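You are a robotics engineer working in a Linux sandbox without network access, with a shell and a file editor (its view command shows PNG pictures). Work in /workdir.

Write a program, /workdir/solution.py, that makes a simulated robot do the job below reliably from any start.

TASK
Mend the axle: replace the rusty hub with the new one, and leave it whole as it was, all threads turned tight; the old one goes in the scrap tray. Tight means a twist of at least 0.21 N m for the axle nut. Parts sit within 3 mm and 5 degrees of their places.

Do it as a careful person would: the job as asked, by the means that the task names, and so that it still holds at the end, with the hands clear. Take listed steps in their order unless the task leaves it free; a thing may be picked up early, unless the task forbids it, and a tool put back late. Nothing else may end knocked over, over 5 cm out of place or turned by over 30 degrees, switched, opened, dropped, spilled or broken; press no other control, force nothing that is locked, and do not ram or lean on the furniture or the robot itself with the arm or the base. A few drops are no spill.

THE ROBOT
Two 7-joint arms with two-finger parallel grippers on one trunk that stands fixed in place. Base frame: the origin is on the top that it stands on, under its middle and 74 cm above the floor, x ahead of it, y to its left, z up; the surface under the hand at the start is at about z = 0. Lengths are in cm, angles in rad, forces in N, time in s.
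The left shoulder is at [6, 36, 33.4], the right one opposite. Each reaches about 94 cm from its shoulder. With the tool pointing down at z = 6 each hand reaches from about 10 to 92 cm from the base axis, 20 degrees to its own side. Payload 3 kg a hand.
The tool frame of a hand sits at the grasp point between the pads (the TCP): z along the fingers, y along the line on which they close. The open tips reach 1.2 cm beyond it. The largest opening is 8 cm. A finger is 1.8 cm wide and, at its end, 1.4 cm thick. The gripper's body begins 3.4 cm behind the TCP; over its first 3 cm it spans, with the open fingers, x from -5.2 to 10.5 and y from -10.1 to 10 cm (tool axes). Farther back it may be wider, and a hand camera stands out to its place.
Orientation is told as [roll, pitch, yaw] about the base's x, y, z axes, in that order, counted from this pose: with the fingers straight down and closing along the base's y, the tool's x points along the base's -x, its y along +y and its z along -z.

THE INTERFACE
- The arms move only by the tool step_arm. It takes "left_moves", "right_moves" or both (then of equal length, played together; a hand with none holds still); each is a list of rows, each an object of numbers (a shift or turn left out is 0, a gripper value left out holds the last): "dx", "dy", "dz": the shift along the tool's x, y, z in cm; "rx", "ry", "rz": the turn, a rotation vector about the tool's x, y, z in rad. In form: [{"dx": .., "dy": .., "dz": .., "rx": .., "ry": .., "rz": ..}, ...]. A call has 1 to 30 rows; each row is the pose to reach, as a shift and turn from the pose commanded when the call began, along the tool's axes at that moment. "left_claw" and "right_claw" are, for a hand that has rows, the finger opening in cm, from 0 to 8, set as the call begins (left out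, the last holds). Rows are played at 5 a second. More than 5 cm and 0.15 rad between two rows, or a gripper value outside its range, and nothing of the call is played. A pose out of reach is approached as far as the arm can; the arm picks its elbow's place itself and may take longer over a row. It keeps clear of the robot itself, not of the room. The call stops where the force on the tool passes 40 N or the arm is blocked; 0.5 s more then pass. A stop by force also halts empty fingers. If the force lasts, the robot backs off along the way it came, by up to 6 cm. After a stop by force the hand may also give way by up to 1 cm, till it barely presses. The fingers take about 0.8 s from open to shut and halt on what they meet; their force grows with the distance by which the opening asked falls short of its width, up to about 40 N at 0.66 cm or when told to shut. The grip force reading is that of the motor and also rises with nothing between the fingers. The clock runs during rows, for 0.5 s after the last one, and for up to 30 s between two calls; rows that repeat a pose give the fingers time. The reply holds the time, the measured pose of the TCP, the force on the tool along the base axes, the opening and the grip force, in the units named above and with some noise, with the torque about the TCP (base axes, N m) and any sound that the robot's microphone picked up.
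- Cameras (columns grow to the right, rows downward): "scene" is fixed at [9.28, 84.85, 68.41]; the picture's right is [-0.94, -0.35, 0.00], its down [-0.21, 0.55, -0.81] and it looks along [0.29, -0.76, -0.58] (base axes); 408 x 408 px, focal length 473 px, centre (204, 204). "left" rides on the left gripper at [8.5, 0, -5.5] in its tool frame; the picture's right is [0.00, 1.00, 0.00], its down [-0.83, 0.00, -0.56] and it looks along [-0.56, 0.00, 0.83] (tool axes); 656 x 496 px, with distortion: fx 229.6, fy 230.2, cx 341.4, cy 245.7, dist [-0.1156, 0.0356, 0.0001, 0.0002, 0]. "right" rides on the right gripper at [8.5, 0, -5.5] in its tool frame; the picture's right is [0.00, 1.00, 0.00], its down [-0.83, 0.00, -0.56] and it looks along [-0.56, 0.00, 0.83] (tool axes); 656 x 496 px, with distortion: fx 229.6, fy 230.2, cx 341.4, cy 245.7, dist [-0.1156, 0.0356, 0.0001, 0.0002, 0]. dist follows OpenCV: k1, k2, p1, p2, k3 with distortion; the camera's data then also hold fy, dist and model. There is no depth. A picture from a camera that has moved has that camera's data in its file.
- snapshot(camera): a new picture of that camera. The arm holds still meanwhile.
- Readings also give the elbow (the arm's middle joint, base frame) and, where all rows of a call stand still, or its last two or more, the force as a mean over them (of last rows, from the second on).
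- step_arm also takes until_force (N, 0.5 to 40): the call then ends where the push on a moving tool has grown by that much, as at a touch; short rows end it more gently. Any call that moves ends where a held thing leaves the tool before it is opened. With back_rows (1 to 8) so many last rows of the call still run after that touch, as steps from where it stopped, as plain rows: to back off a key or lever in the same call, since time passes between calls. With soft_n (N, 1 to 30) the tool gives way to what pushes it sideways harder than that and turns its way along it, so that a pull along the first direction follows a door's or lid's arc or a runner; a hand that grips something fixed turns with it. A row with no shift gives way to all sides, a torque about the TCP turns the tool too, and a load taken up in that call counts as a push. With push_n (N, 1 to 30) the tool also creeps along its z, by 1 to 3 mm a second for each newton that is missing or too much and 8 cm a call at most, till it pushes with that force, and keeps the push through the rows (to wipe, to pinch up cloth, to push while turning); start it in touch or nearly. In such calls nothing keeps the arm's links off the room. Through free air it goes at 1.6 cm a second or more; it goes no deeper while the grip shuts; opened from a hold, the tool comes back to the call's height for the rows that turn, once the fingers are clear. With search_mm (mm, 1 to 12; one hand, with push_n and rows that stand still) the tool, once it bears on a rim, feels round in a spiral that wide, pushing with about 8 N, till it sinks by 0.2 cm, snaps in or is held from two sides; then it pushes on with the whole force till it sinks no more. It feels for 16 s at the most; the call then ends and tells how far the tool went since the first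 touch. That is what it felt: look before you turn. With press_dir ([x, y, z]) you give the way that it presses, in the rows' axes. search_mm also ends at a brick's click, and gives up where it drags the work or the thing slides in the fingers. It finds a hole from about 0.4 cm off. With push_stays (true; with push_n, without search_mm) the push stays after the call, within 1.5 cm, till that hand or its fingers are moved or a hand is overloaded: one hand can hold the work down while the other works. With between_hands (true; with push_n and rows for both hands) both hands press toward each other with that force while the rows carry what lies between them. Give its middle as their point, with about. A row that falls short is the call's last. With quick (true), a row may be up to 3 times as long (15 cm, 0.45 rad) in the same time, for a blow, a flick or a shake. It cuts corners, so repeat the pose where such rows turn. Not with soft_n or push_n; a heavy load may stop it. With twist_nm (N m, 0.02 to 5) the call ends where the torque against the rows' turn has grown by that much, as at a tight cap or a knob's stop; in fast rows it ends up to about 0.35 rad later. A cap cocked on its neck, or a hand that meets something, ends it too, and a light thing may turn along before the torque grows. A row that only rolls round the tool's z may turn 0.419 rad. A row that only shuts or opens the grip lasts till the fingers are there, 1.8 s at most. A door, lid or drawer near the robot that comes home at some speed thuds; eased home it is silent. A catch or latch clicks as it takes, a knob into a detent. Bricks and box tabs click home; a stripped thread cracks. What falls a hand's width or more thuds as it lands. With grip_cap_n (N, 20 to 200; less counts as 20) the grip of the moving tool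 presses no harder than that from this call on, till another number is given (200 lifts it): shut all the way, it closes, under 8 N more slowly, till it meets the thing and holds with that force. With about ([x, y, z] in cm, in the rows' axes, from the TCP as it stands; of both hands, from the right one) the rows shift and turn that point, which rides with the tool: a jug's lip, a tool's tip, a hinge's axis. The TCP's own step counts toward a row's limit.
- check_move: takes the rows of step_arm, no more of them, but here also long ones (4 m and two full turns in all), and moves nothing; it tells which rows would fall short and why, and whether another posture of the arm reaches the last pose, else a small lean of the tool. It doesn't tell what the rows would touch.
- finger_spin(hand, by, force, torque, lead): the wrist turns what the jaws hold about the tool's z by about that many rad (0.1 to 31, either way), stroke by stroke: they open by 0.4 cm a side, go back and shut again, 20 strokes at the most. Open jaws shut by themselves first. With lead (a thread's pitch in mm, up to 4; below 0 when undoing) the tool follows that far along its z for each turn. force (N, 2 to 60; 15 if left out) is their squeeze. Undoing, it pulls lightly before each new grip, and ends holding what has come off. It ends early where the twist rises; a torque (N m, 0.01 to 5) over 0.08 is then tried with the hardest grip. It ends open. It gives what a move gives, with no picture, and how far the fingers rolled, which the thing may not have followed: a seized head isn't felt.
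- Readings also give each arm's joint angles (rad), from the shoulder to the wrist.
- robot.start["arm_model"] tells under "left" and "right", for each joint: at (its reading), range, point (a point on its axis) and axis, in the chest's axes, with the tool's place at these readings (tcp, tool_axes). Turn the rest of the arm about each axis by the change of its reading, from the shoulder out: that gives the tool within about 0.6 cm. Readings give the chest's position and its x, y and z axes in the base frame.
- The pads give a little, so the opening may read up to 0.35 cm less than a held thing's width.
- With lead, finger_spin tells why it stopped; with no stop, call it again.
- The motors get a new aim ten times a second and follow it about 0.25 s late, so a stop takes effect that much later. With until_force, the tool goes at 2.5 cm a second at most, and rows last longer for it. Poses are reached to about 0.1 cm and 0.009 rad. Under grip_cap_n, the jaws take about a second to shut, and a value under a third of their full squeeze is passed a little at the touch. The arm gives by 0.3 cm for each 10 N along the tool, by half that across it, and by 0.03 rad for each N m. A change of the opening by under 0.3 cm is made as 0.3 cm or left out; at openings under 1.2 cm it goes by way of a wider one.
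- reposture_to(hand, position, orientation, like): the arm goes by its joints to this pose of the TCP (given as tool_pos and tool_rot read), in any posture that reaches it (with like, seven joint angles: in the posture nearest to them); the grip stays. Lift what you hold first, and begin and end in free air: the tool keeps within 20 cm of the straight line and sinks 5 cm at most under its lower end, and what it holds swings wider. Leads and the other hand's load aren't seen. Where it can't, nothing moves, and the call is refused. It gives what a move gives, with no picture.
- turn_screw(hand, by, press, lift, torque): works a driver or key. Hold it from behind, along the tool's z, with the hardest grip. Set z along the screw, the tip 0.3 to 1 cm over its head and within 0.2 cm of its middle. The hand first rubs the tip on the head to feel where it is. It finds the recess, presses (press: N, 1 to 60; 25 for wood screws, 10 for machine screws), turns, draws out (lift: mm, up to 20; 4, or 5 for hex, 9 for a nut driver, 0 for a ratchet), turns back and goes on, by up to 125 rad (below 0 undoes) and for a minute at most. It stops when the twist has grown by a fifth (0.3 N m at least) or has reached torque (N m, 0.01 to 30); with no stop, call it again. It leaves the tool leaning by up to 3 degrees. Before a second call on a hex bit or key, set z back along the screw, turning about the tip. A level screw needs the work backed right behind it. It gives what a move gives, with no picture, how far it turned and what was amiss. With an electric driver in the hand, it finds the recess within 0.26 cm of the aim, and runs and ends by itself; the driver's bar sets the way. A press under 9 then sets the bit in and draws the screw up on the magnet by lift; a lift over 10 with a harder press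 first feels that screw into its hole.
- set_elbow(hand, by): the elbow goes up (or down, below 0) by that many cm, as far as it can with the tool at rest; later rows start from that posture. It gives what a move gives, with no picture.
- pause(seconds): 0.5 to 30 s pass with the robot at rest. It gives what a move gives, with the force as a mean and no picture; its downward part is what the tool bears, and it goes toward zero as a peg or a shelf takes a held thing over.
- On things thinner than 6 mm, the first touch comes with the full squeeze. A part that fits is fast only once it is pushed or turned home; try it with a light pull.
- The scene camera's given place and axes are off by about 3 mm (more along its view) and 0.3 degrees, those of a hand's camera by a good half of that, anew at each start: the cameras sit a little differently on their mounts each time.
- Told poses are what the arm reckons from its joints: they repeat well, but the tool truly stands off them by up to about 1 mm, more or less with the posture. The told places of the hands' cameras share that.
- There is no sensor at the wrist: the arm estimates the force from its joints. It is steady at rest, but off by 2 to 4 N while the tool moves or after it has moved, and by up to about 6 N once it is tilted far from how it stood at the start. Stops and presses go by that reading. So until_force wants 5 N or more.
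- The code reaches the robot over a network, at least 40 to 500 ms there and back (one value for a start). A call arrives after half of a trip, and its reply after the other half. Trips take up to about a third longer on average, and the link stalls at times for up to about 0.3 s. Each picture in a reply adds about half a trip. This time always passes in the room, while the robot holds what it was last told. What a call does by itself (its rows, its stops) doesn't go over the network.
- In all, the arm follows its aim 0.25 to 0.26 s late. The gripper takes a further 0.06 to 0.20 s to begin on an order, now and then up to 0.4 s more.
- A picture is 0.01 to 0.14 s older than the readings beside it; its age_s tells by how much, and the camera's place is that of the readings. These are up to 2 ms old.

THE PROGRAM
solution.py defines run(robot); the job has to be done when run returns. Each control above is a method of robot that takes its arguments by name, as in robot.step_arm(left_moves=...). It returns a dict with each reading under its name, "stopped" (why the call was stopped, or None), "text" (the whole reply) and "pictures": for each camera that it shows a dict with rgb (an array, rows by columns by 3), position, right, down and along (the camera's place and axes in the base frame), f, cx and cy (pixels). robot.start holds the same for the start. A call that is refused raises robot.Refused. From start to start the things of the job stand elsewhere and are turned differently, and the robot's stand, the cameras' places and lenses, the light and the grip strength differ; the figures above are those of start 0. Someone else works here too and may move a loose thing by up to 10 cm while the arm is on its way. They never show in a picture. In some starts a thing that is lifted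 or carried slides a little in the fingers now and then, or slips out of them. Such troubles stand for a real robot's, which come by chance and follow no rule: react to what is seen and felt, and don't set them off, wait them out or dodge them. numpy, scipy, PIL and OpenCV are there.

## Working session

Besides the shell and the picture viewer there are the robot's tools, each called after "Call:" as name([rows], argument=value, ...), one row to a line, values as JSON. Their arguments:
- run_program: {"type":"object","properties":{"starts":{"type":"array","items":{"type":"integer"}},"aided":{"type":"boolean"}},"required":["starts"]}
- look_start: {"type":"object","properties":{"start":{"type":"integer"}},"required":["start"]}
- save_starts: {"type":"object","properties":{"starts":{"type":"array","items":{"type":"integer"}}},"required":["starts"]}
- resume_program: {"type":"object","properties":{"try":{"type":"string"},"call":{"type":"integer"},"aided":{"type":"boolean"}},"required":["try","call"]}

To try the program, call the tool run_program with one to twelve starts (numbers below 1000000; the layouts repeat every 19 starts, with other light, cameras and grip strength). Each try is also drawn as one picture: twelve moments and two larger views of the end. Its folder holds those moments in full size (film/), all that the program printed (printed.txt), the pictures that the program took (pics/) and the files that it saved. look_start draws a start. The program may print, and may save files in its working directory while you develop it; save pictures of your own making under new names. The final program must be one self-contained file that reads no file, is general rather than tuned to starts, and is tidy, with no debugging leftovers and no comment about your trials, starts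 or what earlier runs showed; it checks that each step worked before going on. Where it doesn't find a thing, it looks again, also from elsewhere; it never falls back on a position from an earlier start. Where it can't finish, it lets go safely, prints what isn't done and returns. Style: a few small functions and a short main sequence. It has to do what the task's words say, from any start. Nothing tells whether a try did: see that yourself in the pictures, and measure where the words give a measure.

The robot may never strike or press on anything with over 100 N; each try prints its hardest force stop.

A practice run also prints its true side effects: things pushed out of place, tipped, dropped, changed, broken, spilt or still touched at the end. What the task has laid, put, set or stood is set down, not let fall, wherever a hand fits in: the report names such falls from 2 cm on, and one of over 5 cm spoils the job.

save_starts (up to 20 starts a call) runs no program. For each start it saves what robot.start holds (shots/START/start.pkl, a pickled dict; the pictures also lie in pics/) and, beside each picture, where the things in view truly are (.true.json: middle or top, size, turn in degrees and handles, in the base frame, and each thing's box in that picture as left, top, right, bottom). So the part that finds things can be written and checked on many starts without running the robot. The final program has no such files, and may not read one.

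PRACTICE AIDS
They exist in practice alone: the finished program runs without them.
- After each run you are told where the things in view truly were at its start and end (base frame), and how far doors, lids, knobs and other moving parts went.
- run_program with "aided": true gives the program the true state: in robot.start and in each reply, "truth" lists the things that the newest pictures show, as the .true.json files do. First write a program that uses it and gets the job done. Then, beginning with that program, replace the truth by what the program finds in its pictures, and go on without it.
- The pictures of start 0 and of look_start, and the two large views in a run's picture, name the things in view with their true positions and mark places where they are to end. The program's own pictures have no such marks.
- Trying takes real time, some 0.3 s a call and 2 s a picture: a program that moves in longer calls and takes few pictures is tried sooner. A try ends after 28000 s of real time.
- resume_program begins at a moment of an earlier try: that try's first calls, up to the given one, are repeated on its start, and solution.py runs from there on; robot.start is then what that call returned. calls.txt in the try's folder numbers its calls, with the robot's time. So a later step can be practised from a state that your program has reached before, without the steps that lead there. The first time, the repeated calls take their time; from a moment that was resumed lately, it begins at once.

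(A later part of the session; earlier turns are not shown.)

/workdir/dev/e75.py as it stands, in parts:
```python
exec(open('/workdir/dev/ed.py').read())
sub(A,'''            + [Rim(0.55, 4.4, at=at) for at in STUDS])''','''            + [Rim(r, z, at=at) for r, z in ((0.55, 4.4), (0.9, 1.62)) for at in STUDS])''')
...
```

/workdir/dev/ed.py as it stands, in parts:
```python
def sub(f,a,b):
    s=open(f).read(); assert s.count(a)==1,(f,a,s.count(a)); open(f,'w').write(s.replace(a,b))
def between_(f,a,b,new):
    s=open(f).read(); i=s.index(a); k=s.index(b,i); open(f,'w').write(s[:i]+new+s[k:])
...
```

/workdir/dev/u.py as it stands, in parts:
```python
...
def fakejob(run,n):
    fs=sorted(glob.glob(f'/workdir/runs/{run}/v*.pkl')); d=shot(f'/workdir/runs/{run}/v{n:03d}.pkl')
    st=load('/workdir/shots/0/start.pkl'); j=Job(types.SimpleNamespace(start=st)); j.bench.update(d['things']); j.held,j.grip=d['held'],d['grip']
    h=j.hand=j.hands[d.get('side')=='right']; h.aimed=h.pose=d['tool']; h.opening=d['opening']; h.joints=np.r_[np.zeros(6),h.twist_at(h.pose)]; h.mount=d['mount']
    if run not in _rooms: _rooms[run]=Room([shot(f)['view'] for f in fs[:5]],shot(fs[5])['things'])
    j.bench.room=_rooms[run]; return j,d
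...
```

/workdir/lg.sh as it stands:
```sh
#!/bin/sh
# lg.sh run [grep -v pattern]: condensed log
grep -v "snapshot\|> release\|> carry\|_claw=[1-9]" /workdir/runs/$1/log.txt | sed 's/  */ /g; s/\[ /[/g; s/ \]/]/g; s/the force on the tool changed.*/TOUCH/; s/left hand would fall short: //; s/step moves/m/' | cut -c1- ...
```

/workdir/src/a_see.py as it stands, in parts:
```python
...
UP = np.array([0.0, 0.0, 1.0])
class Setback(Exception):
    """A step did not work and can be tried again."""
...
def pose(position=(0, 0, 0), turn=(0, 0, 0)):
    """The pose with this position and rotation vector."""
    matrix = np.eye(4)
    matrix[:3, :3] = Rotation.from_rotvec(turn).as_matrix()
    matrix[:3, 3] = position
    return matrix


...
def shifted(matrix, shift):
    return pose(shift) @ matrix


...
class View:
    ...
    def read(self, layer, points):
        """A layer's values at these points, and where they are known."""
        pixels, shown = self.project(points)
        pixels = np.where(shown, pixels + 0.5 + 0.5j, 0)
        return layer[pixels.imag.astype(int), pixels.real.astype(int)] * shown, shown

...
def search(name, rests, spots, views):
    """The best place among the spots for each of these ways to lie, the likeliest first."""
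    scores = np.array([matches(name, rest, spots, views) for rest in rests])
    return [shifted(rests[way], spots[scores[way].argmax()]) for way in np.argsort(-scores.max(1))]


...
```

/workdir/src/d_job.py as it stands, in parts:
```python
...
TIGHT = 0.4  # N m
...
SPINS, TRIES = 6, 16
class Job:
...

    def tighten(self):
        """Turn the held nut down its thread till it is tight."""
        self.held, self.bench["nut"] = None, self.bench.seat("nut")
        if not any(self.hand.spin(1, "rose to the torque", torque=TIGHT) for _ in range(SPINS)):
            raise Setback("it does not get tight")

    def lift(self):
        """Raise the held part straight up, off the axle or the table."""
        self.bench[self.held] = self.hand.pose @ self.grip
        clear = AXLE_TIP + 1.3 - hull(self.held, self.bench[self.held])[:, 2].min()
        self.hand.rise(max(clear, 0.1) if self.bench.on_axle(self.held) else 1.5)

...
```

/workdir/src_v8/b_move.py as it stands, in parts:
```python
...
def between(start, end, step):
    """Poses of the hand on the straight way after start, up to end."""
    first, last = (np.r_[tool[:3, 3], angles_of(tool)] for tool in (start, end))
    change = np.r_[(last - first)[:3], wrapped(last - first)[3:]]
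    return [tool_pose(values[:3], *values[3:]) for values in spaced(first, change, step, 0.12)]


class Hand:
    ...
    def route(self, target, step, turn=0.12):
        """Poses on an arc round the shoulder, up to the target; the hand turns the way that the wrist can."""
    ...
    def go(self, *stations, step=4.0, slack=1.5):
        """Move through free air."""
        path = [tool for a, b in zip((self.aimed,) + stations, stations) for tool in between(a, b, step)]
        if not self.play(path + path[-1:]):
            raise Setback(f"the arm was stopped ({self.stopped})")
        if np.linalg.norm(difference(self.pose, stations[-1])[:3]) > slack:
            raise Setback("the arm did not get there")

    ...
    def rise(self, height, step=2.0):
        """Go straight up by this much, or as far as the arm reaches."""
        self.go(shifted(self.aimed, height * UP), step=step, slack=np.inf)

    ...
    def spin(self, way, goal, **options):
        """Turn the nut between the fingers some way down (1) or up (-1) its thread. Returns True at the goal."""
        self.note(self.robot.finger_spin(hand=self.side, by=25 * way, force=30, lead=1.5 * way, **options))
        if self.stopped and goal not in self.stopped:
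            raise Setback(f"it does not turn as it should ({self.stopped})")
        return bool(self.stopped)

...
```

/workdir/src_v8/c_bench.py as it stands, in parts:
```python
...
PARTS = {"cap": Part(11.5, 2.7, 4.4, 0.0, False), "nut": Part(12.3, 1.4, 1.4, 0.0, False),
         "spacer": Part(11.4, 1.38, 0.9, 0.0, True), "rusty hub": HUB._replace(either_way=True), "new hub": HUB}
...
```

```bash
cd /workdir && echo 203; ./lg.sh 047_start203 190 | grep -B14 -A26 "SETBACK it does not turn" | grep -v "axle \[\|m=2 "; echo 208; ./lg.sh 047_start208 190 | grep -B5 -A4 "passed its limit"; echo 206; ./lg.sh 047_start206 190 | grep -B6 -A3 "did not get there"
```

```text
203
180 548.0 m=8 force=8 [46.1 -19.02 1.45] [0. -0. -0.58] F [-0. 2. 0.] op 5.83 
181 548.0 measure nut True m=0.87 at [46.07 -19.04 0.7] yaw -63 tilt 0
182 550.0 m=1 _claw=0 [46.1 -19.01 1.44] [0. -0. -0.58] F [-0. 2. 0.] op 2.95 
183 551.1 > slide_on nut 
185 557.0 m=24 [35.04 9.08 18.97] [-0. -0. -0.85] F [3. 1. 2.] op 2.95 q [0.5 -0.2 0.2 2.7 0.1 0.6 -0.2] 
187 558.2 grip nut True e=0.88 change [0.05 0.07 -0.05 -0. -0. 0.] at [35.04 9.11 17.29] yaw -79 tilt 0
189 562.8 m=11 force=8 [35.01 8.95 14.59] [-0. 0.01 -0.85] F [1. 2. 2.] op 2.95 TOUCH
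190 629.7 fing by=25 orque=0.4 [34.92 9.03 14.04] [-0.01 0. 2.29] F [2. 1. 0.] op 4.56 q [0.6 -0.1 0.2 2.7 0. 0.5 -3.2] fingers rolled: 18.85 
191 694.3 fing by=25 orque=0.4 [35. 9.01 13.6] [-0.01 0.01 2.3] F [0. 1. 0.] op 4.56 q [0.5 -0. 0.2 2.7 -0. 0.4 -3.2] fingers rolled: 15.708 
192 715.7 fing by=25 orque=0.4 [34.92 9.08 13.56] [-0. 0.02 -2.93] F [1. 0. 2.] op 3.31 q [0.5 -0.1 0.3 2.8 -0. 0.4 -2.2] fingers rolled: 2.339 the force on the tool passed its limit at 40 N
192 715.7 SETBACK it does not turn as it should (the force on the tool passed its limit at 40 N (the readings are from after the stop); the commanded pose is now the measured one)
192 715.7 > recover nut 
194 718.4 m=4 [34.94 9.06 18.56] [0. 0.02 -2.93] F [-0. 2. 0.] op 4.9 
194 718.4 > check nut 
195 718.4 measure nut True m=0.62 at [35.08 9.09 13.04] yaw -18 tilt 0
195 718.4 > put_on nut 
195 718.4 > take nut at [35.08 9.09 13.04] yaw -18 tilt 0
198 725.0 m=19 [35.04 9.12 18.42] [-0. -0.01 -0.84] F [2. 2. 0.] op 5.81 q [0.3 -0.2 0.5 2.7 0.2 0.6 -0.2] 
199 725.0 measure nut True m=0.77 at [34.99 9.07 13.01] yaw -18 tilt 0
201 730.0 m=12 force=8 [35.07 9.04 13.8] [-0. 0. -0.84] F [2. 2. 2.] op 5.81 
202 730.0 measure nut True m=0.81 at [34.97 9.07 13.03] yaw -19 tilt 0
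205 808.9 fing by=-25 [35.01 9.04 14.11] [0.02 -0.01 1.09] F [1. 2. 1.] op 4.56 q [0.2 -0.1 0.5 2.7 0.1 0.5 1.8] fingers rolled: -14.504 
206 872.2 fing by=-25 [34.99 9.05 14.39] [0. 0.01 0.93] F [1. 1. 1.] op 4.56 q [0.3 -0.1 0.5 2.7 0.1 0.5 1.6] fingers rolled: -12.392 
207 932.3 fing by=-25 [34.92 8.98 15.16] [-0.01 -0. 1.11] F [1. 1. -1.] op 2.95 q [0.3 -0.1 0.5 2.7 0.1 0.5 1.8] fingers rolled: -12.741 it has come off its thread and is still held
208 934.6 m=8 [34.92 8.99 16.1] [-0.01 -0. 1.11] F [-0. 0. -0.] op 2.95 
209 935.8 > slide_on nut 
211 939.5 m=13 [35.12 8.99 17.96] [0. 0.01 -0.32] F [2. 2. -1.] op 2.95 q [0.4 -0.2 0.3 2.7 0.1 0.6 0.4] 
212 939.5 grip nut True e=0.84 change [-0.02 0.07 -0.09 -0.01 0.02 0.] at [35.11 9.07 17.32] yaw 12 tilt 1
214 944.3 m=12 force=8 [34.95 9.01 14.56] [-0.01 -0.01 -0.32] F [-1. 1. -4.] op 2.95 TOUCH
215 1012.3 fing by=25 orque=0.4 [35. 8.95 14.18] [0.01 0.01 2.29] F [2. 1. -0.] op 4.56 q [0.6 -0.1 0.1 2.7 0. 0.4 -3.3] fingers rolled: 19.373 
208
252 819.0 grip cap True e=0.79 change [0.02 -0. -0.01 -0. 0. 0.] at [29.89 4.08 18.66] yaw 34 tilt 1
252 819.0 axle [29.95 4.04 0.01] [0.02 -0.03 -0.] 
253 821.0 m=2 [29.89 4.09 18.49] [-0. -0.01 -0.99] F [-0. 0. -1.] op 4.7 
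254 825.0 m=17 force=8 [29.94 4. 14.32] [-0. -0.01 -0.99] F [-1. -1. 2.] op 4.7 q [0.2 -0.1 0.8 2.7 0.1 0.5 -0.2] TOUCH
254 825.0 > press_home cap 
255 826.3 m=8 ush_n=20 [29.98 4.02 14.21] [-0. -0.01 -0.99] F [-1. 0. -3.] op 4.7 heard: snap the force on the tool passed its limit at 40 N (the readings
257 830.0 m=4 [29.97 4. 19.26] [-0. -0.01 -0.99] F [-0. 1. 0.] op 6.3 
257 830.0 > check cap 
258 830.0 measure cap True m=0.73 at [29.98 4.02 13.63] yaw 33 tilt 0
258 830.0 < put_on cap True at [29.98 4.02 13.63] yaw 33 tilt 0 cpu 38
206
229 569.4 m=2 [45.48 39.13 1.8] [0. -0.39 0.] F [0. 0. -2.] op 6.41 
230 570.6 m=2 [45.48 39.12 1.85] [0. -0.39 -0.01] F [-1. 0. -3.] op 6.41 
231 572.0 m=1 _claw=0 [45.48 39.12 1.83] [0. -0.39 -0.01] F [-1. 0. -3.] op 3.46 
232 573.0 m=2 [45.33 39.13 3.23] [0. -0.39 -0.01] F [-2. 1. -3.] op 3.46 
232 573.0 > set_down spacer 
234 576.2 m=19 [45.28 39.18 14.07] [-0. -0.4 0.] F [-1. 1. -2.] op 3.46 q [2.1 0. -2.4 2.9 -1. -0.2 0.6] left hand out of reach, approached as far as the arm can: ro 
234 576.2 SETBACK the arm did not get there
234 576.2 > recover spacer 
235 578.4 m=2 [45.49 39.16 15.65] [0. -0.39 -0.] F [-2. 0. -2.] op 3.46 
235 578.4 > set_down spacer 
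```

```bash
cd /workdir && python3 - <<'E'
import glob,re,numpy as np
Z=[]
for f in sorted(glob.glob('runs/04[5-7]*/log.txt')+glob.glob('runs/039*/log.txt')):
    ax=None; tot=0
    for l in open(f):
        m=re.search(r' axle \[\s*(\S+)\s+(\S+)\s+([-\d.]+)',l)
        if m: ax=float(m[3]); tot=0
        if 'fing' in l and 'by=25' in l:
            tot+=float(re.search(r'rolled: ([-\d.]+)',l)[1])
            if 'rose to' in l or 'limit' in l:
                z=float(re.search(r'\[\s*\S+\s+\S+\s+([-\d.]+)',l)[1]); fz=float(re.search(r'F \[\s*\S+\s+\S+\s+([-\d.]+)',l)[1])
                Z.append((round(z-ax-1.2-12.3,2),round(tot,1),fz,f[5:17]))
Z.sort(); print(len(Z)); print(*Z[:8],sep='\n'); print('median',Z[len(Z)//2],'max',Z[-1]); print('turned',np.percentile([z[1] for z in Z],[0,10,50,90,100]))
E
grep -n "rose to" runs/047_start211/calls.txt runs/047_start211/log.txt | cut -c1-260; ls runs/047_start211 | grep -v "^v[0-9]"
```

```text
47
(-0.04, 37.3, 2.0, '047_start202')
(-0.01, 37.1, 1.0, '039_start120')
(0.0, 36.9, 2.0, '047_start203')
(0.0, 37.1, 1.0, '046_start160')
(0.0, 37.3, 1.0, '039_start115')
(0.01, 37.1, -1.0, '039_start117')
(0.02, 37.3, 2.0, '045_start166')
(0.02, 39.3, 0.0, '047_start209')
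median (0.16, 37.1, -0.0, '039_start121') max (0.98, 37.1, 1.0, '039_start114')
turned [36.9 36.9 37.1 39.7 41.7]
runs/047_start211/log.txt:228:168  605.3   fing by=25 orque=0.4 [35.04  9.01 13.71] [-0.   -0.01 -2.89] F [-2. -1. -0.] op 4.57 q [ 0.5 -0.1  0.3  2.7  0.   0.5 -2.2] fingers rolled: 2.356 the twist at the wrist rose to the torque asked for
calls.txt
film
film.png
log.txt
pics
printed.txt
solution.py
```

```bash
cd /workdir && python3 - <<'E'
exec(open('dev/ed.py').read())
between_(D,'    def tighten(self):','    def lift(self):','''    def tighten(self):
        """Turn the held nut down its thread till it is tight, with the fingertips clear of the spacer."""
        hand, seat = self.hand, self.bench.seat("nut")
        self.held, self.bench["nut"] = None, seat
        for _ in range(SPINS):
            if hand.spin(1, "rose to the torque", torque=TIGHT):
                return
            hand.rise(max(seat[2, 3] + PARTS["nut"].grip + 0.4 - hand.pose[2, 3], 0))
        raise Setback("it does not get tight")

''')
sub(B,'''        """Move through free air."""
        path = [tool for a, b in zip((self.aimed,) + stations, stations) for tool in between(a, b, step)]
''','''        """Move through free air, slowly at the end."""
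        path = [tool for a, b in zip((self.aimed,) + stations, stations) for tool in between(a, b, step)]
        paces = [max(np.linalg.norm((path[-1] - tool)[:3, 3]) / 2 - 1, 1) for tool in path]
        path = [tool for a, b, pace in zip([self.aimed] + path, path, paces) for tool in between(a, b, pace)]
''')
E
cat > /tmp/a.py <<'E'
exec(open('/workdir/dev/u.py').read())
j,d=fakejob('047_start202',239); h=j.hand
def play(path,**k): print(len(path),np.round([np.linalg.norm((b-a)[:3,3]) for a,b in zip([h.aimed]+path,path)],1)); h.pose=path[-1]; return True
h.play=play
h.go(shifted(h.aimed,20*UP),step=3.5); h.rise(0); h.rise(4.5); h.rise(1,step=.15); h.go(*h.route(h.rest,4.0))
E
python3 /tmp/a.py; ./mk.sh src/z_debug.py; awk 'length>120{print FILENAME": "FNR": "length}' src/[a-d]_*.py
```

```text
14 [3.3 3.3 3.3 1.7 1.7 0.8 0.8 0.8 0.8 0.8 0.8 0.8 0.8 0. ]
2 [0. 0.]
7 [0.8 0.8 0.8 0.8 0.8 0.8 0. ]
8 [0.1 0.1 0.1 0.1 0.1 0.1 0.1 0. ]
43 [3.9 3.8 3.8 3.7 3.7 3.6 3.6 3.6 3.5 3.5 3.4 3.4 3.3 3.3 3.3 3.2 3.2 3.1 3.1 3.  3.  3.  2.9 2.9 2.8 2.8 2.8 2.7 2.7 2.6 2.6 2.6 2.5 2.5 1.2 1.2 0.8 0.8 0.8 0.8 0.8 0.8 0. ]
1480 solution.py
```

```bash
cd /workdir && ./mk.sh && wc -l solution.py && cp -r src src_v9 && python -c "import ast;ast.parse(open('solution.py').read())" && cat mk.sh && cat src/d_job.py
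```

```text
1409 solution.py
1409 solution.py
#!/bin/sh
# mk.sh [debug files...]: build solution.py
cd /workdir; cat src/a_see.py src/b_move.py src/c_bench.py src/d_job.py "$@" > solution.py; python3 -m py_compile solution.py && wc -l solution.py


# ---------------------------------------------------------------- the job

CAMERA = (8.5, 0, -5.5)  # in the hand's frame
LOOK_LEAN = 0.6  # at this lean the camera looks straight down
LOOKOUTS = [(48, 45, 0.2), (50, 20, -0.3), (45, -12, -0.8), (26, 5, -1.0), (30, 30, -0.2)]  # x, y, yaw; left hand
SLACK = 2.8  # how much wider than a part the fingers open for it
TIGHT = 0.4  # N m
MEETING = (38, 0, 40)  # where one hand passes a part to the other
SPINS, TRIES = 6, 16


class Job:
    """The steps that the hands take on the bench. One hand works at a time while the other rests."""

    def __init__(self, robot):
        self.robot, self.bench = robot, Bench()
        self.hands = [Hand(robot, "left"), Hand(robot, "right")]
        self.hand, self.held, self.grip = self.hands[0], None, None  # grip: the held part's pose in the hand
        self.studs = 0.0  # how the old hub was turned on the axle
        self.loose = set()  # which of the nut and the cap have been undone
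        self.missing = set()  # parts that a picture has shown to be gone from their place
        self.tried = []  # poses of the grasps that this step has tried

    # ------------------------------------------------------------ getting about

    def clearance(self, tool, things, shifts=np.zeros((1, 3))):
        """How far the hand and its load keep from everything, at this pose moved by each of the shifts."""
        points, radii = self.hand.balls(tool, min(self.hand.opening + SLACK * bool(self.held), 8))
        floor = (points[:, 2] - radii + 1.0).min() + shifts[:, 2]
        if self.held:
            load = hull(self.held, tool @ self.grip)[::2]
            points, radii = np.vstack([points, load]), np.r_[radii, np.zeros(len(load))]
        points = points + shifts[:, None]
        gaps = np.minimum(distance_to(things, points), self.bench.room.gap(points) - 1) - radii
        gaps[(gaps < 0) & (radii > 0) & (radii < 1.3)] *= 3  # the fingers' balls have no room to spare
        return np.minimum(gaps.min(1), 3 * floor)

    def travel(self, target):
        """Go to the target, as low as the things in between allow. Close to them the hand feels its way down."""
        hand, things, lifts = self.hand, self.bench.others(self.held), np.arange(0, 32, 0.5)
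        if hand.tangled() and not self.held:
            hand.untangle()
        path = [hand.aimed] + hand.route(target, 1.5)
        gaps = np.array([self.clearance(tool, things, lifts[:, None] * UP) for tool in path])
        need = lifts[np.argmax(gaps >= np.minimum(1.3, gaps.max(1, keepdims=True)), 1)]
        apart = abs(np.arange(len(path)) - np.arange(len(path))[:, None])
        arch = (ndimage.maximum_filter1d(need, 3) - 2.0 * apart).max(1)
        raised, stride = [shifted(tool, lift * UP) for tool, lift in zip(path, arch)], 1 if self.held else 2
        ending = [shifted(target, lift * UP) for lift in sorted({arch[-1], need[-1]}, reverse=True)]
        hand.go(*raised[stride * (arch[0] == 0):-1:stride], *ending, step=3.5)
        hand.raise_elbow()
        if need[-1] and hand.feel(target[2, 3], 0.45):
            raise Setback("the hand met something")

    def choose(self, poses, least, ignore=(), above=0.0, merits=repeat(0)):
        """The roomiest and handiest of these poses that has this clearance and is reached from above."""
        rated = []
        for tool, merit in zip(poses, merits):
            gap = self.clearance(tool, self.bench.others(*ignore), np.arange(0, above + 1, 2)[:, None] * UP).min()
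            tries = sum(np.linalg.norm(difference(tool, other) * [1, 1, 1, 4, 4, 4]) < 2 for other in self.tried)
            if gap > least and tries < 3:
                rated.append((merit + min(gap, 2.5) + 4 * min(gap, 0) - self.hand.strain(tool) - 2 * tries, tool))
        rated.sort(key=lambda item: -item[0])
        return next((tool for _, tool in rated[:12] if self.hand.reaches(tool, above)), None)

    def hands_for(self, point, lean, favoured):
        """Both hands, the better one for working at this point and lean ahead of the other."""
        return sorted(self.hands, key=lambda hand: hand.outside(point, lean) - 2 * (hand is favoured))

    def fitter(self, name):
        """The hand that takes this part off the axle or puts it on."""
        return min(self.hands, key=lambda hand: hand.outside(self.bench["axle"][:3, 3], PARTS[name].lean))

    def use(self, hand):
        """Go on with this hand."""
        if hand is not self.hand:
            self.travel(self.hand.rest)
            self.hand = hand
        if not hand.mount.any():
            self.calibrate()

    # ------------------------------------------------------------ looking

    def look(self):
        """A picture from where the hand is. Parts that it shows to be gone are noted."""
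        view, parts = self.hand.look(), PARTS.keys() & self.bench.others(self.held).keys()
        self.missing |= {name for name in parts if self.bench.gone(name, view)}
        return view

    def look_from(self, poses):
        """A list with a picture from the best of these poses; it is empty if the hand doesn't get there."""
        tool = self.choose(poses, 1.0)
        with suppress(Setback):
            if tool is not None:
                self.travel(tool)
                return [self.look()]
        return []

    def look_down(self, point, height):
        """A picture from straight above a point, in a list."""
        for hand, lift in product(self.hands_for(point, LOOK_LEAN, self.hand), (height, height + 8, height + 16)):
            self.use(hand)
            views = self.look_from([tool_pose(point + [2.5 * np.cos(yaw), 2.5 * np.sin(yaw), lift], yaw, LOOK_LEAN)
                                    for yaw in hand.yaw_at(point, np.arange(-2.4, 1.7, 0.4))])
            if views:
                return views
        return []

    def look_round(self, point, radius):
        """Slanting pictures of something this big from three sides."""
        self.use(self.hands_for(point, 0.2, self.hand)[0])
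        views = []
        for twist in (1.2, -0.7, -2.6)[::1 if self.hand.joints[6] > WRIST_MIDDLE else -1]:
            for back, size in ((4, 1), (0, 1), (8, 1.7), (0, 1.7), (-4, 1.7), (2, 2.6)):
                tools = [tool_pose(point + moved(pose(turn=yaw * UP), (-back, 0, (7 + radius) * size)), yaw)
                         for yaw in self.hand.yaw_at(point, twist + np.array([-0.5, 0, 0.5]))]
                view = self.look_from(tool for tool in tools if self.hand.stretch(tool) > 22
                                      and self.bench.room.in_sight(point, moved(tool, CAMERA)))
                views += view
                if view:
                    break
        for offset in ring(7, 0, around(3)) if len(views) < 2 else ():
            views += self.look_down(point + offset, 7 + radius)
        return views

    def look_around(self, shift):
        """Pictures of the table from high above."""
        hand, views = self.hand, []
        for x, y, yaw in LOOKOUTS:
            tool = tool_pose((x + shift, y * hand.sign, 36), yaw * hand.sign, LOOK_LEAN)
            if self.bench.room:
                views += self.look_from([tool]) or self.look_from([shifted(tool, 8 * UP)])
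            elif hand.reaches(tool, 0):
                hand.go(*hand.route(tool, 4.0))
                views.append(self.look())
        return views

    def survey(self):
        """Find the axle, the new hub and the tray, and map the rest."""
        bench, views = self.bench, []
        wanted = {"rusty hub": [pose(HUB.seat * UP)], "new hub": [pose()], "tray": rests("tray")}
        self.hands[1].go(self.hands[1].rest)
        for shift in (0, -5, 5):
            views = self.look_around(shift)
            for name in wanted.keys() - bench.keys():
                match, place = bench.refine(name, search(name, wanted[name], TABLE, views)[0], views, 0.5)
                if match > LEAST_MATCH[name]:
                    bench[name] = place
            if len(bench) == len(wanted):
                break
        else:
            raise GiveUp(f"not found: {', '.join(wanted.keys() - bench.keys())}")
        bench["rusty hub"][2, 3] = HUB.seat
        bench["axle"] = shifted(bench["rusty hub"], -HUB.seat * UP)
        bench["axle"] = best_turn("axle", bench, views)
        bench.update({name: bench.seat(name) for name in ("spacer", "nut", "cap")})
        bench.room = Room(views, bench)
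        self.studs = heading(bench["rusty hub"][:3, 0]) - heading(bench["axle"][:3, 0])

    def calibrate(self):
        """Look at the axle from several sides, which tells its place and how the camera sits on the hand."""
        bench, views = self.bench, []
        above = bench["axle"][:3, 3] + 21 * UP
        for twist, lean in ((0, 0.55), (1.2, 0), (-2.0, 0), (-1.0, 0), (0, 0)):
            self.travel(tool_pose(above, self.hand.yaw_at(above, twist), lean))
            views.append(self.look())
        places = fit(bench.stack(), bench, views, (0.5, 0.07, 0.0), [0.17] * 3 + [0.003] * 3)
        if edge_share("axle", bench | places, views) < 0.3:
            self.hand.mount[:] = 0
            raise Setback("the axle could not be measured")
        bench.update(places)

    def measure_grip(self, view):
        """See how the held part sits in the fingers. Returns False if it is far from how it was taken."""
        name, things = self.held, self.bench | {self.held: self.hand.pose @ self.grip}
        things[name] = best_shift(name, things, [view], grid([0.0], [0.0], np.arange(-0.9, 0.5, 0.05)))
        things |= fit([name], things, [view], (0.1, 0.15, 0.03))
        seen = edge_share(name, things, [view]) > 0.3
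        if seen:
            self.grip = np.linalg.inv(self.hand.pose) @ things[name]
        self.bench[name] = self.hand.pose @ self.grip
        return seen

    def check(self, name, turned_over=False):
        """Look whether a thing is where it should be; search for it if it isn't, or may lie otherwise."""
        if turned_over or name not in self.bench or not self.bench.measure(name, [self.look()], 1.0):
            self.find(name)

    def find(self, name):
        """Search for a thing that has fallen or was moved: first near its last place, then all over the table."""
        bench, tried, best, sure = self.bench, [], (LEAST_MATCH[name], None), LEAST_MATCH[name] + 0.12
        last = bench.pop(name, self.hand.pose)[:3, 3] * [1, 1, 0]
        for hand, shift in ((None, 0), (self.hands[0], 0), (self.hands[1], 0), (self.hands[0], 5)):
            self.use(hand or self.hand)
            self.hand.jaws(8)
            views = self.look_around(shift) if hand else self.look_down(last, 26)
            for spot in islice(bench.guesses(name, views, last, [] if shift else tried), 3):
                close = self.look_round(spot + middle(name, pose()), radius_of(name))
                if len(close) > 1:
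                    best = max(best, bench.recognise(name, spot, close), key=lambda item: item[0])
                if best[0] > sure:
                    break
            if best[0] > (LEAST_MATCH[name] if hand else sure):
                bench[name] = best[1]
                self.missing.discard(name)
                return
        raise GiveUp(f"the {name} was not found")

    # ------------------------------------------------------------ handling

    def plan_grasp(self, name):
        """Take the hand that gets at a part with the most room to spare. Returns its pose for the grasp."""
        bench = self.bench
        hands = self.hands_for(bench[name][:3, 3], lean_for(name, tilt_of(bench[name])), self.fitter(name))
        tools, merits = grasps(name, bench[name])
        for least, hand in product((0.1, -0.8, -3.5), hands):
            self.use(hand)
            hand.jaws(2 * radius_of(name) + SLACK)
            tool = self.choose(tools, least, bench.stack() if bench.on_axle(name) else [name], 8, merits)
            if tool is not None:
                return tool
        raise Setback("no hand can get at it")

    def reach_for(self, name):
        """Bring the open fingers around a part, correcting by sight on the way."""
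        tool = self.plan_grasp(name)
        self.tried.append(tool)
        bench, hand, on_axle = self.bench, self.hand, self.bench.on_axle(name)
        hover = max(hull(name, bench[name])[:, 2].max(), AXLE_TIP * on_axle) + 3.2 - tool[2, 3]
        hand.jaws(width(name, np.linalg.inv(tool) @ bench[name]) + SLACK)
        for height in (hover, 0):
            if height:
                self.travel(shifted(tool, height * UP))
            elif hand.feel(tool[2, 3], 0.45) and hand.pose[2, 3] > tool[2, 3] + 0.3:
                raise Setback("the fingers met something")
            view = self.look()
            if on_axle:
                bench.measure_axle(view)
            reach = 1.5 if height and not on_axle else 0.5
            if not bench.hidden(name, view.eye) and not bench.measure(name, [view], reach):
                raise Setback("it is no longer there")
            tool = min(grasps(name, bench[name])[0], key=lambda other: np.linalg.norm(difference(tool, other)[3:]))
            hand.aim(shifted(tool, height * UP))

    def take(self, name):
        """Grip a part and lift it clear; the nut is unscrewed."""
        self.reach_for(name)
        bench, hand = self.bench, self.hand
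        grip = np.linalg.inv(hand.pose) @ bench[name]
        self.loose |= {name} & {"nut", "cap"}
        if name == "nut" and bench.over_axle(bench[name][:3, 3], 0.5) and upright(bench[name]):
            self.unscrew()
        else:
            hand.jaws(0)
        if not gripped(name, grip, hand.opening):
            raise Setback("the fingers did not get hold of it")
        self.held, self.grip = name, grip
        self.missing.discard(name)
        if bench.on_axle(name):
            hand.rise(1.0, step=0.15)
        self.lift()

    def unscrew(self):
        """Turn the nut off its thread. Near the thread's end, a light pull tells whether it is free."""
        hand, top = self.hand, THREAD_START + PARTS["nut"].grip
        hand.jaws(4.5)
        for _ in range(SPINS):
            if (hand.pose[2, 3] > top - 0.3 and hand.tug()) or hand.spin(-1, "come off"):
                return
        raise Setback("it does not come off its thread")

    def tighten(self):
        """Turn the held nut down its thread till it is tight, with the fingertips clear of the spacer."""
        hand, seat = self.hand, self.bench.seat("nut")
        self.held, self.bench["nut"] = None, seat
        for _ in range(SPINS):
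            if hand.spin(1, "rose to the torque", torque=TIGHT):
                return
            hand.rise(max(seat[2, 3] + PARTS["nut"].grip + 0.4 - hand.pose[2, 3], 0))
        raise Setback("it does not get tight")

    def lift(self):
        """Raise the held part straight up, off the axle or the table."""
        self.bench[self.held] = self.hand.pose @ self.grip
        clear = AXLE_TIP + 1.3 - hull(self.held, self.bench[self.held])[:, 2].min()
        self.hand.rise(max(clear, 0.1) if self.bench.on_axle(self.held) else 1.5)

    def tilt_at(self, lean):
        """The held part's tilt at this lean of the hand."""
        tilt = tilt_of(tool_pose((0, 0, 0), 0, lean) @ self.grip)
        return min(tilt, np.pi - tilt) if PARTS[self.held].either_way else tilt

    def can_grasp(self, name, place):
        """Whether one of the best grasps would be easy with the part at this place."""
        tools = [tool for tool, merit in zip(*grasps(name, place)) if merit > -0.5]
        return any(min(hand.strain(tool) for hand in self.hands) < 3
                   and self.clearance(tool, self.bench.others(name))[0] > 0.3 for tool in tools)

    def carry(self, groups, height, ignore=()):
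        """Bring the held part above the best place in the first group that has one. Returns that place.

        A group holds places with their merits.
        """
        for group in groups:
            places, merits = zip(*group)
            tool = self.choose(places @ np.linalg.inv(self.grip), -0.3, [self.held, *ignore], height, merits)
            if tool is not None:
                self.travel(shifted(tool, height * UP))
                return tool @ self.grip
        raise Setback("the hand cannot get to its place")

    def release(self):
        """Open the fingers and raise them till they are above everything around them."""
        if self.held:
            self.bench[self.held], self.held = self.hand.pose @ self.grip, None
        self.hand.jaws(self.hand.opening + 1.6)
        lifts = np.arange(0, 20, 0.5)
        below = self.hand.pose[:3, 3] + grid([-3, 0, 3], [-3, 0, 3], [-2.8]) + lifts[:, None, None] * UP
        blocked = (distance_to(self.bench, below).min(1) < 0.3) | (below[:, 0, 2] < 0)
        self.hand.rise(lifts[blocked].max(initial=0) + 0.5)

    def set_down(self, spot=None):
        """Put the held part down on this spot, or else on a free one, as upright as the hand can turn it."""
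        name, hand, toppled = self.held, self.hand, not upright(self.bench[self.held])
        righted = min(np.linspace(*LEANS, 131), key=lambda lean: self.tilt_at(lean) + 0.1 * abs(lean))
        goal = self.carry((self.places(lean, spot) for lean in np.linspace(righted, angles_of(hand.pose)[1], 3)), 1.5)
        self.measure_grip(self.look())
        hand.aim(shifted(goal, 1.2 * UP) @ np.linalg.inv(self.grip))
        if not hand.feel(hand.pose[2, 3] - 2.5, 0.2):
            raise Setback("it did not come to stand")
        self.release()
        self.bench[name] = settled(name, shifted(goal, (self.bench[name] - goal)[:3, 3] * [1, 1, 0]))
        self.check(name, turned_over=toppled and upright(self.bench[name]))

    def places(self, lean, spot):
        """The ways to put the held part down at this lean of the hand, on this spot or a free one, with merits."""
        name, tilt = self.held, self.tilt_at(lean)
        spots = self.free_spots(max(lean, lean_for(name, tilt))) if spot is None else [(spot, 0)]
        for (spot, merit), yaw in product(spots, around(16)):
            place = resting(name, tool_pose(spot, yaw, lean) @ self.grip, spot)
            yield place, merit + 6 * (tilt > 0.6 and self.can_grasp(name, settled(name, place)))

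    def free_spots(self, lean):
        """The best spots on the table for handling the held part at this lean, with their merits."""
        name, bench, axle = self.held, self.bench, self.bench["axle"][:3, 3]
        spots = TABLE[::7][bench.room.bare_around(TABLE[::7]) > radius_of(name) + 3]
        spots = spots[distance_to(bench.others(name), spots) > radius_of(name) + 3]
        gaps = [self.clearance(tool_pose(axle + PARTS[name].grip * UP, yaw, lean), bench.others(name), spots - axle)
                for yaw in around(8)]
        merit = np.minimum(np.sort(gaps, 0)[-5:], 2.5).sum(0) + 0.5 * np.minimum(bench.room.bare_around(spots), 12)
        merit += 0.5 * np.minimum(bench.room.gap(spots + 24 * UP), 18) - 0.12 * np.linalg.norm(spots - axle, axis=1)
        merit += np.minimum(spots[:, 0] - 24 - 8 * lean, 0)
        for hand in (self.hand, self.fitter(name)):
            merit += np.minimum(hand.span(spots), 38) - np.maximum(hand.span(spots), 68 - 10 * lean)
            merit -= 5 * hand.outside(spots, lean)
        for _ in range(10):
            best = merit.argmax()
            yield spots[best], merit[best]
            merit[np.linalg.norm(spots - spots[best], axis=1) < 5] = -np.inf

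    def turn_over(self, name):
        """Right an upturned hub: one hand holds it out sideways, and the other takes it by its top."""
        for hand in self.hands:
            self.use(hand)
        self.take(name)
        giver, taker = self.hand, self.hands[self.hand is self.hands[0]]
        self.travel(giver.on_edge(MEETING, np.arctan2(-self.grip[0, 2], self.grip[2, 2])))
        self.measure_grip(self.look())
        try:
            self.hand, self.held = taker, None
            self.reach_across(name)
        except (Setback, self.robot.Refused):
            self.hand, self.held = giver, name
            taker.back_off(10 * self.bench[name][:3, 2])
            raise
        self.held, self.grip = name, np.linalg.inv(taker.pose) @ self.bench[name]
        giver.back_off(-10 * self.bench[name][:3, 2])
        self.set_down()

    def reach_across(self, name):
        """Grip the hub that the other hand holds out, with the fingers between its studs."""
        bench, hand = self.bench, self.hand
        tool = hand.on_edge(moved(bench[name], (HUB.grip + 8) * UP), HUB.lean)
        hand.jaws(8)
        hand.go(*hand.route(tool, 4.0))
        for gap in (4, 0):
            if not bench.measure(name, [self.look()], 0.5):
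                raise Setback("it is no longer there")
            tools = [bench[name] @ tool_pose((HUB.grip + gap) * UP, turn * np.pi / 2, HUB.lean) for turn in range(4)]
            hand.go(min(tools, key=lambda other: np.linalg.norm(difference(tool, other)[3:])), step=1.0)
        hand.jaws(0)
        if not gripped(name, np.linalg.inv(hand.pose) @ bench[name], hand.opening):
            raise Setback("the fingers did not get hold of it")

    def slide_on(self, name, depth):
        """Bring the held part down over the axle till its underside is at this height."""
        bench, hand = self.bench, self.hand
        turns = np.arange(4) * np.pi / 2 + self.studs if name == "new hub" else around(16)
        goals = [(bench["axle"] @ pose(depth * UP, turn * UP), 0) for turn in turns]
        goal, view = self.carry([goals], AXLE_TIP + 1.3 - depth, bench.stack()), self.look()
        if not self.measure_grip(view):
            raise Setback("it sits askew in the fingers")
        bench.measure_axle(view, name)
        goal[:3, 3] = moved(bench["axle"], depth * UP)
        tool = goal @ np.linalg.inv(self.grip)
        hand.aim(shifted(tool, (AXLE_TIP + 0.6 - depth) * UP))
        hand.feel(tool[2, 3] - 0.5)
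        if hand.pose[2, 3] > tool[2, 3] + 0.3:
            hand.press(9, search_mm=4)
        if hand.pose[2, 3] > tool[2, 3] + 0.9:
            raise Setback("it does not go onto the axle")

    def press_home(self):
        """Press the held cap till it clicks."""
        for force in (20, 30):
            self.hand.press(force, rows=8)
            if "snap" in " ".join(self.hand.heard):
                return
        raise Setback("it does not click home")

    def recover(self, name, afresh=False):
        """After a setback: put down what the hand still holds, draw back, and see where the part is."""
        hand = self.hand
        lost = self.held and ("left the tool" in hand.stopped or not gripped(name, self.grip, hand.opening))
        if self.held and not lost:
            self.lift()
        else:
            self.release()
        if afresh:
            hand.untangle()
        if self.held:
            self.set_down()
        if lost or afresh:
            self.find(name)
        else:
            self.check(name)

    def withdraw(self):
        """Put down whatever the hand still holds, here if nowhere else, and leave the work."""
        if self.held:
            with suppress(GiveUp, Setback, self.robot.Refused):
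                self.recover(self.held)
        with suppress(Setback, self.robot.Refused):
            if self.held:
                self.hand.feel(1.0)
                self.release()
            self.hand.rise(max(26 - self.hand.pose[2, 3], 0.1))

    # ------------------------------------------------------------ the steps; each says whether it is done

    def take_off(self, name):
        if self.bench[name][2, 3] > 0.3 or not upright(self.bench[name]):
            self.take(name)
            self.set_down()
        return self.bench[name][2, 3] <= 0.3 and upright(self.bench[name])

    def scrap(self, name):
        self.look_down(self.bench["tray"][:3, 3], 22)
        self.check("tray")
        if self.bench.in_tray(name):
            return True
        self.take(name)
        self.set_down(moved(self.bench["tray"], TRAY_FLOOR * UP))
        return False

    def put_on(self, name):
        if self.bench.seated(name) and name not in self.loose:
            return True
        if name == "new hub" and tilt_of(self.bench[name]) > np.pi / 2:
            self.turn_over(name)
        self.take(name)
        if self.hand is not self.fitter(name) or self.tilt_at(PARTS[name].lean) > 0.15:
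            self.set_down()
            return False
        self.hand.heard.clear()
        self.slide_on(name, THREAD_START if name == "nut" else PARTS[name].seat)
        if name == "cap":
            self.press_home()
        if name == "nut":
            self.tighten()
        self.loose.discard(name)
        self.release()
        self.check(name)
        return self.bench.seated(name)

    def keep_at(self, step, name):
        """Do a step; after a setback let go, look where the part is and do it again."""
        setbacks, pending, self.tried = [], False, []
        for _ in range(TRIES):
            try:
                if pending:
                    self.recover(name, afresh=setbacks.count(setbacks[-1]) > 1)
                pending = False
                for other in sorted(self.missing):
                    self.find(other)
                if step(name):
                    return
            except (Setback, self.robot.Refused) as setback:
                print(f"{name}: {setback}")
                setbacks, pending = setbacks + [str(setback)], True
        raise GiveUp("it did not work in several tries")


def run(robot):
    job = Job(robot)
    steps = [(job.take_off, "cap"), (job.take_off, "nut"), (job.take_off, "spacer"), (job.scrap, "rusty hub"),
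             (job.put_on, "new hub"), (job.put_on, "spacer"), (job.put_on, "nut"), (job.put_on, "cap")]
    try:
        job.survey()
        while steps:
            job.keep_at(*steps[0])
            steps.pop(0)
        print("The axle is mended.")
    except (GiveUp, Setback, robot.Refused) as reason:
        print(f"Stopped: {reason}. Not done:", ", ".join(f"{step.__name__} {name}" for step, name in steps))
    job.withdraw()
```

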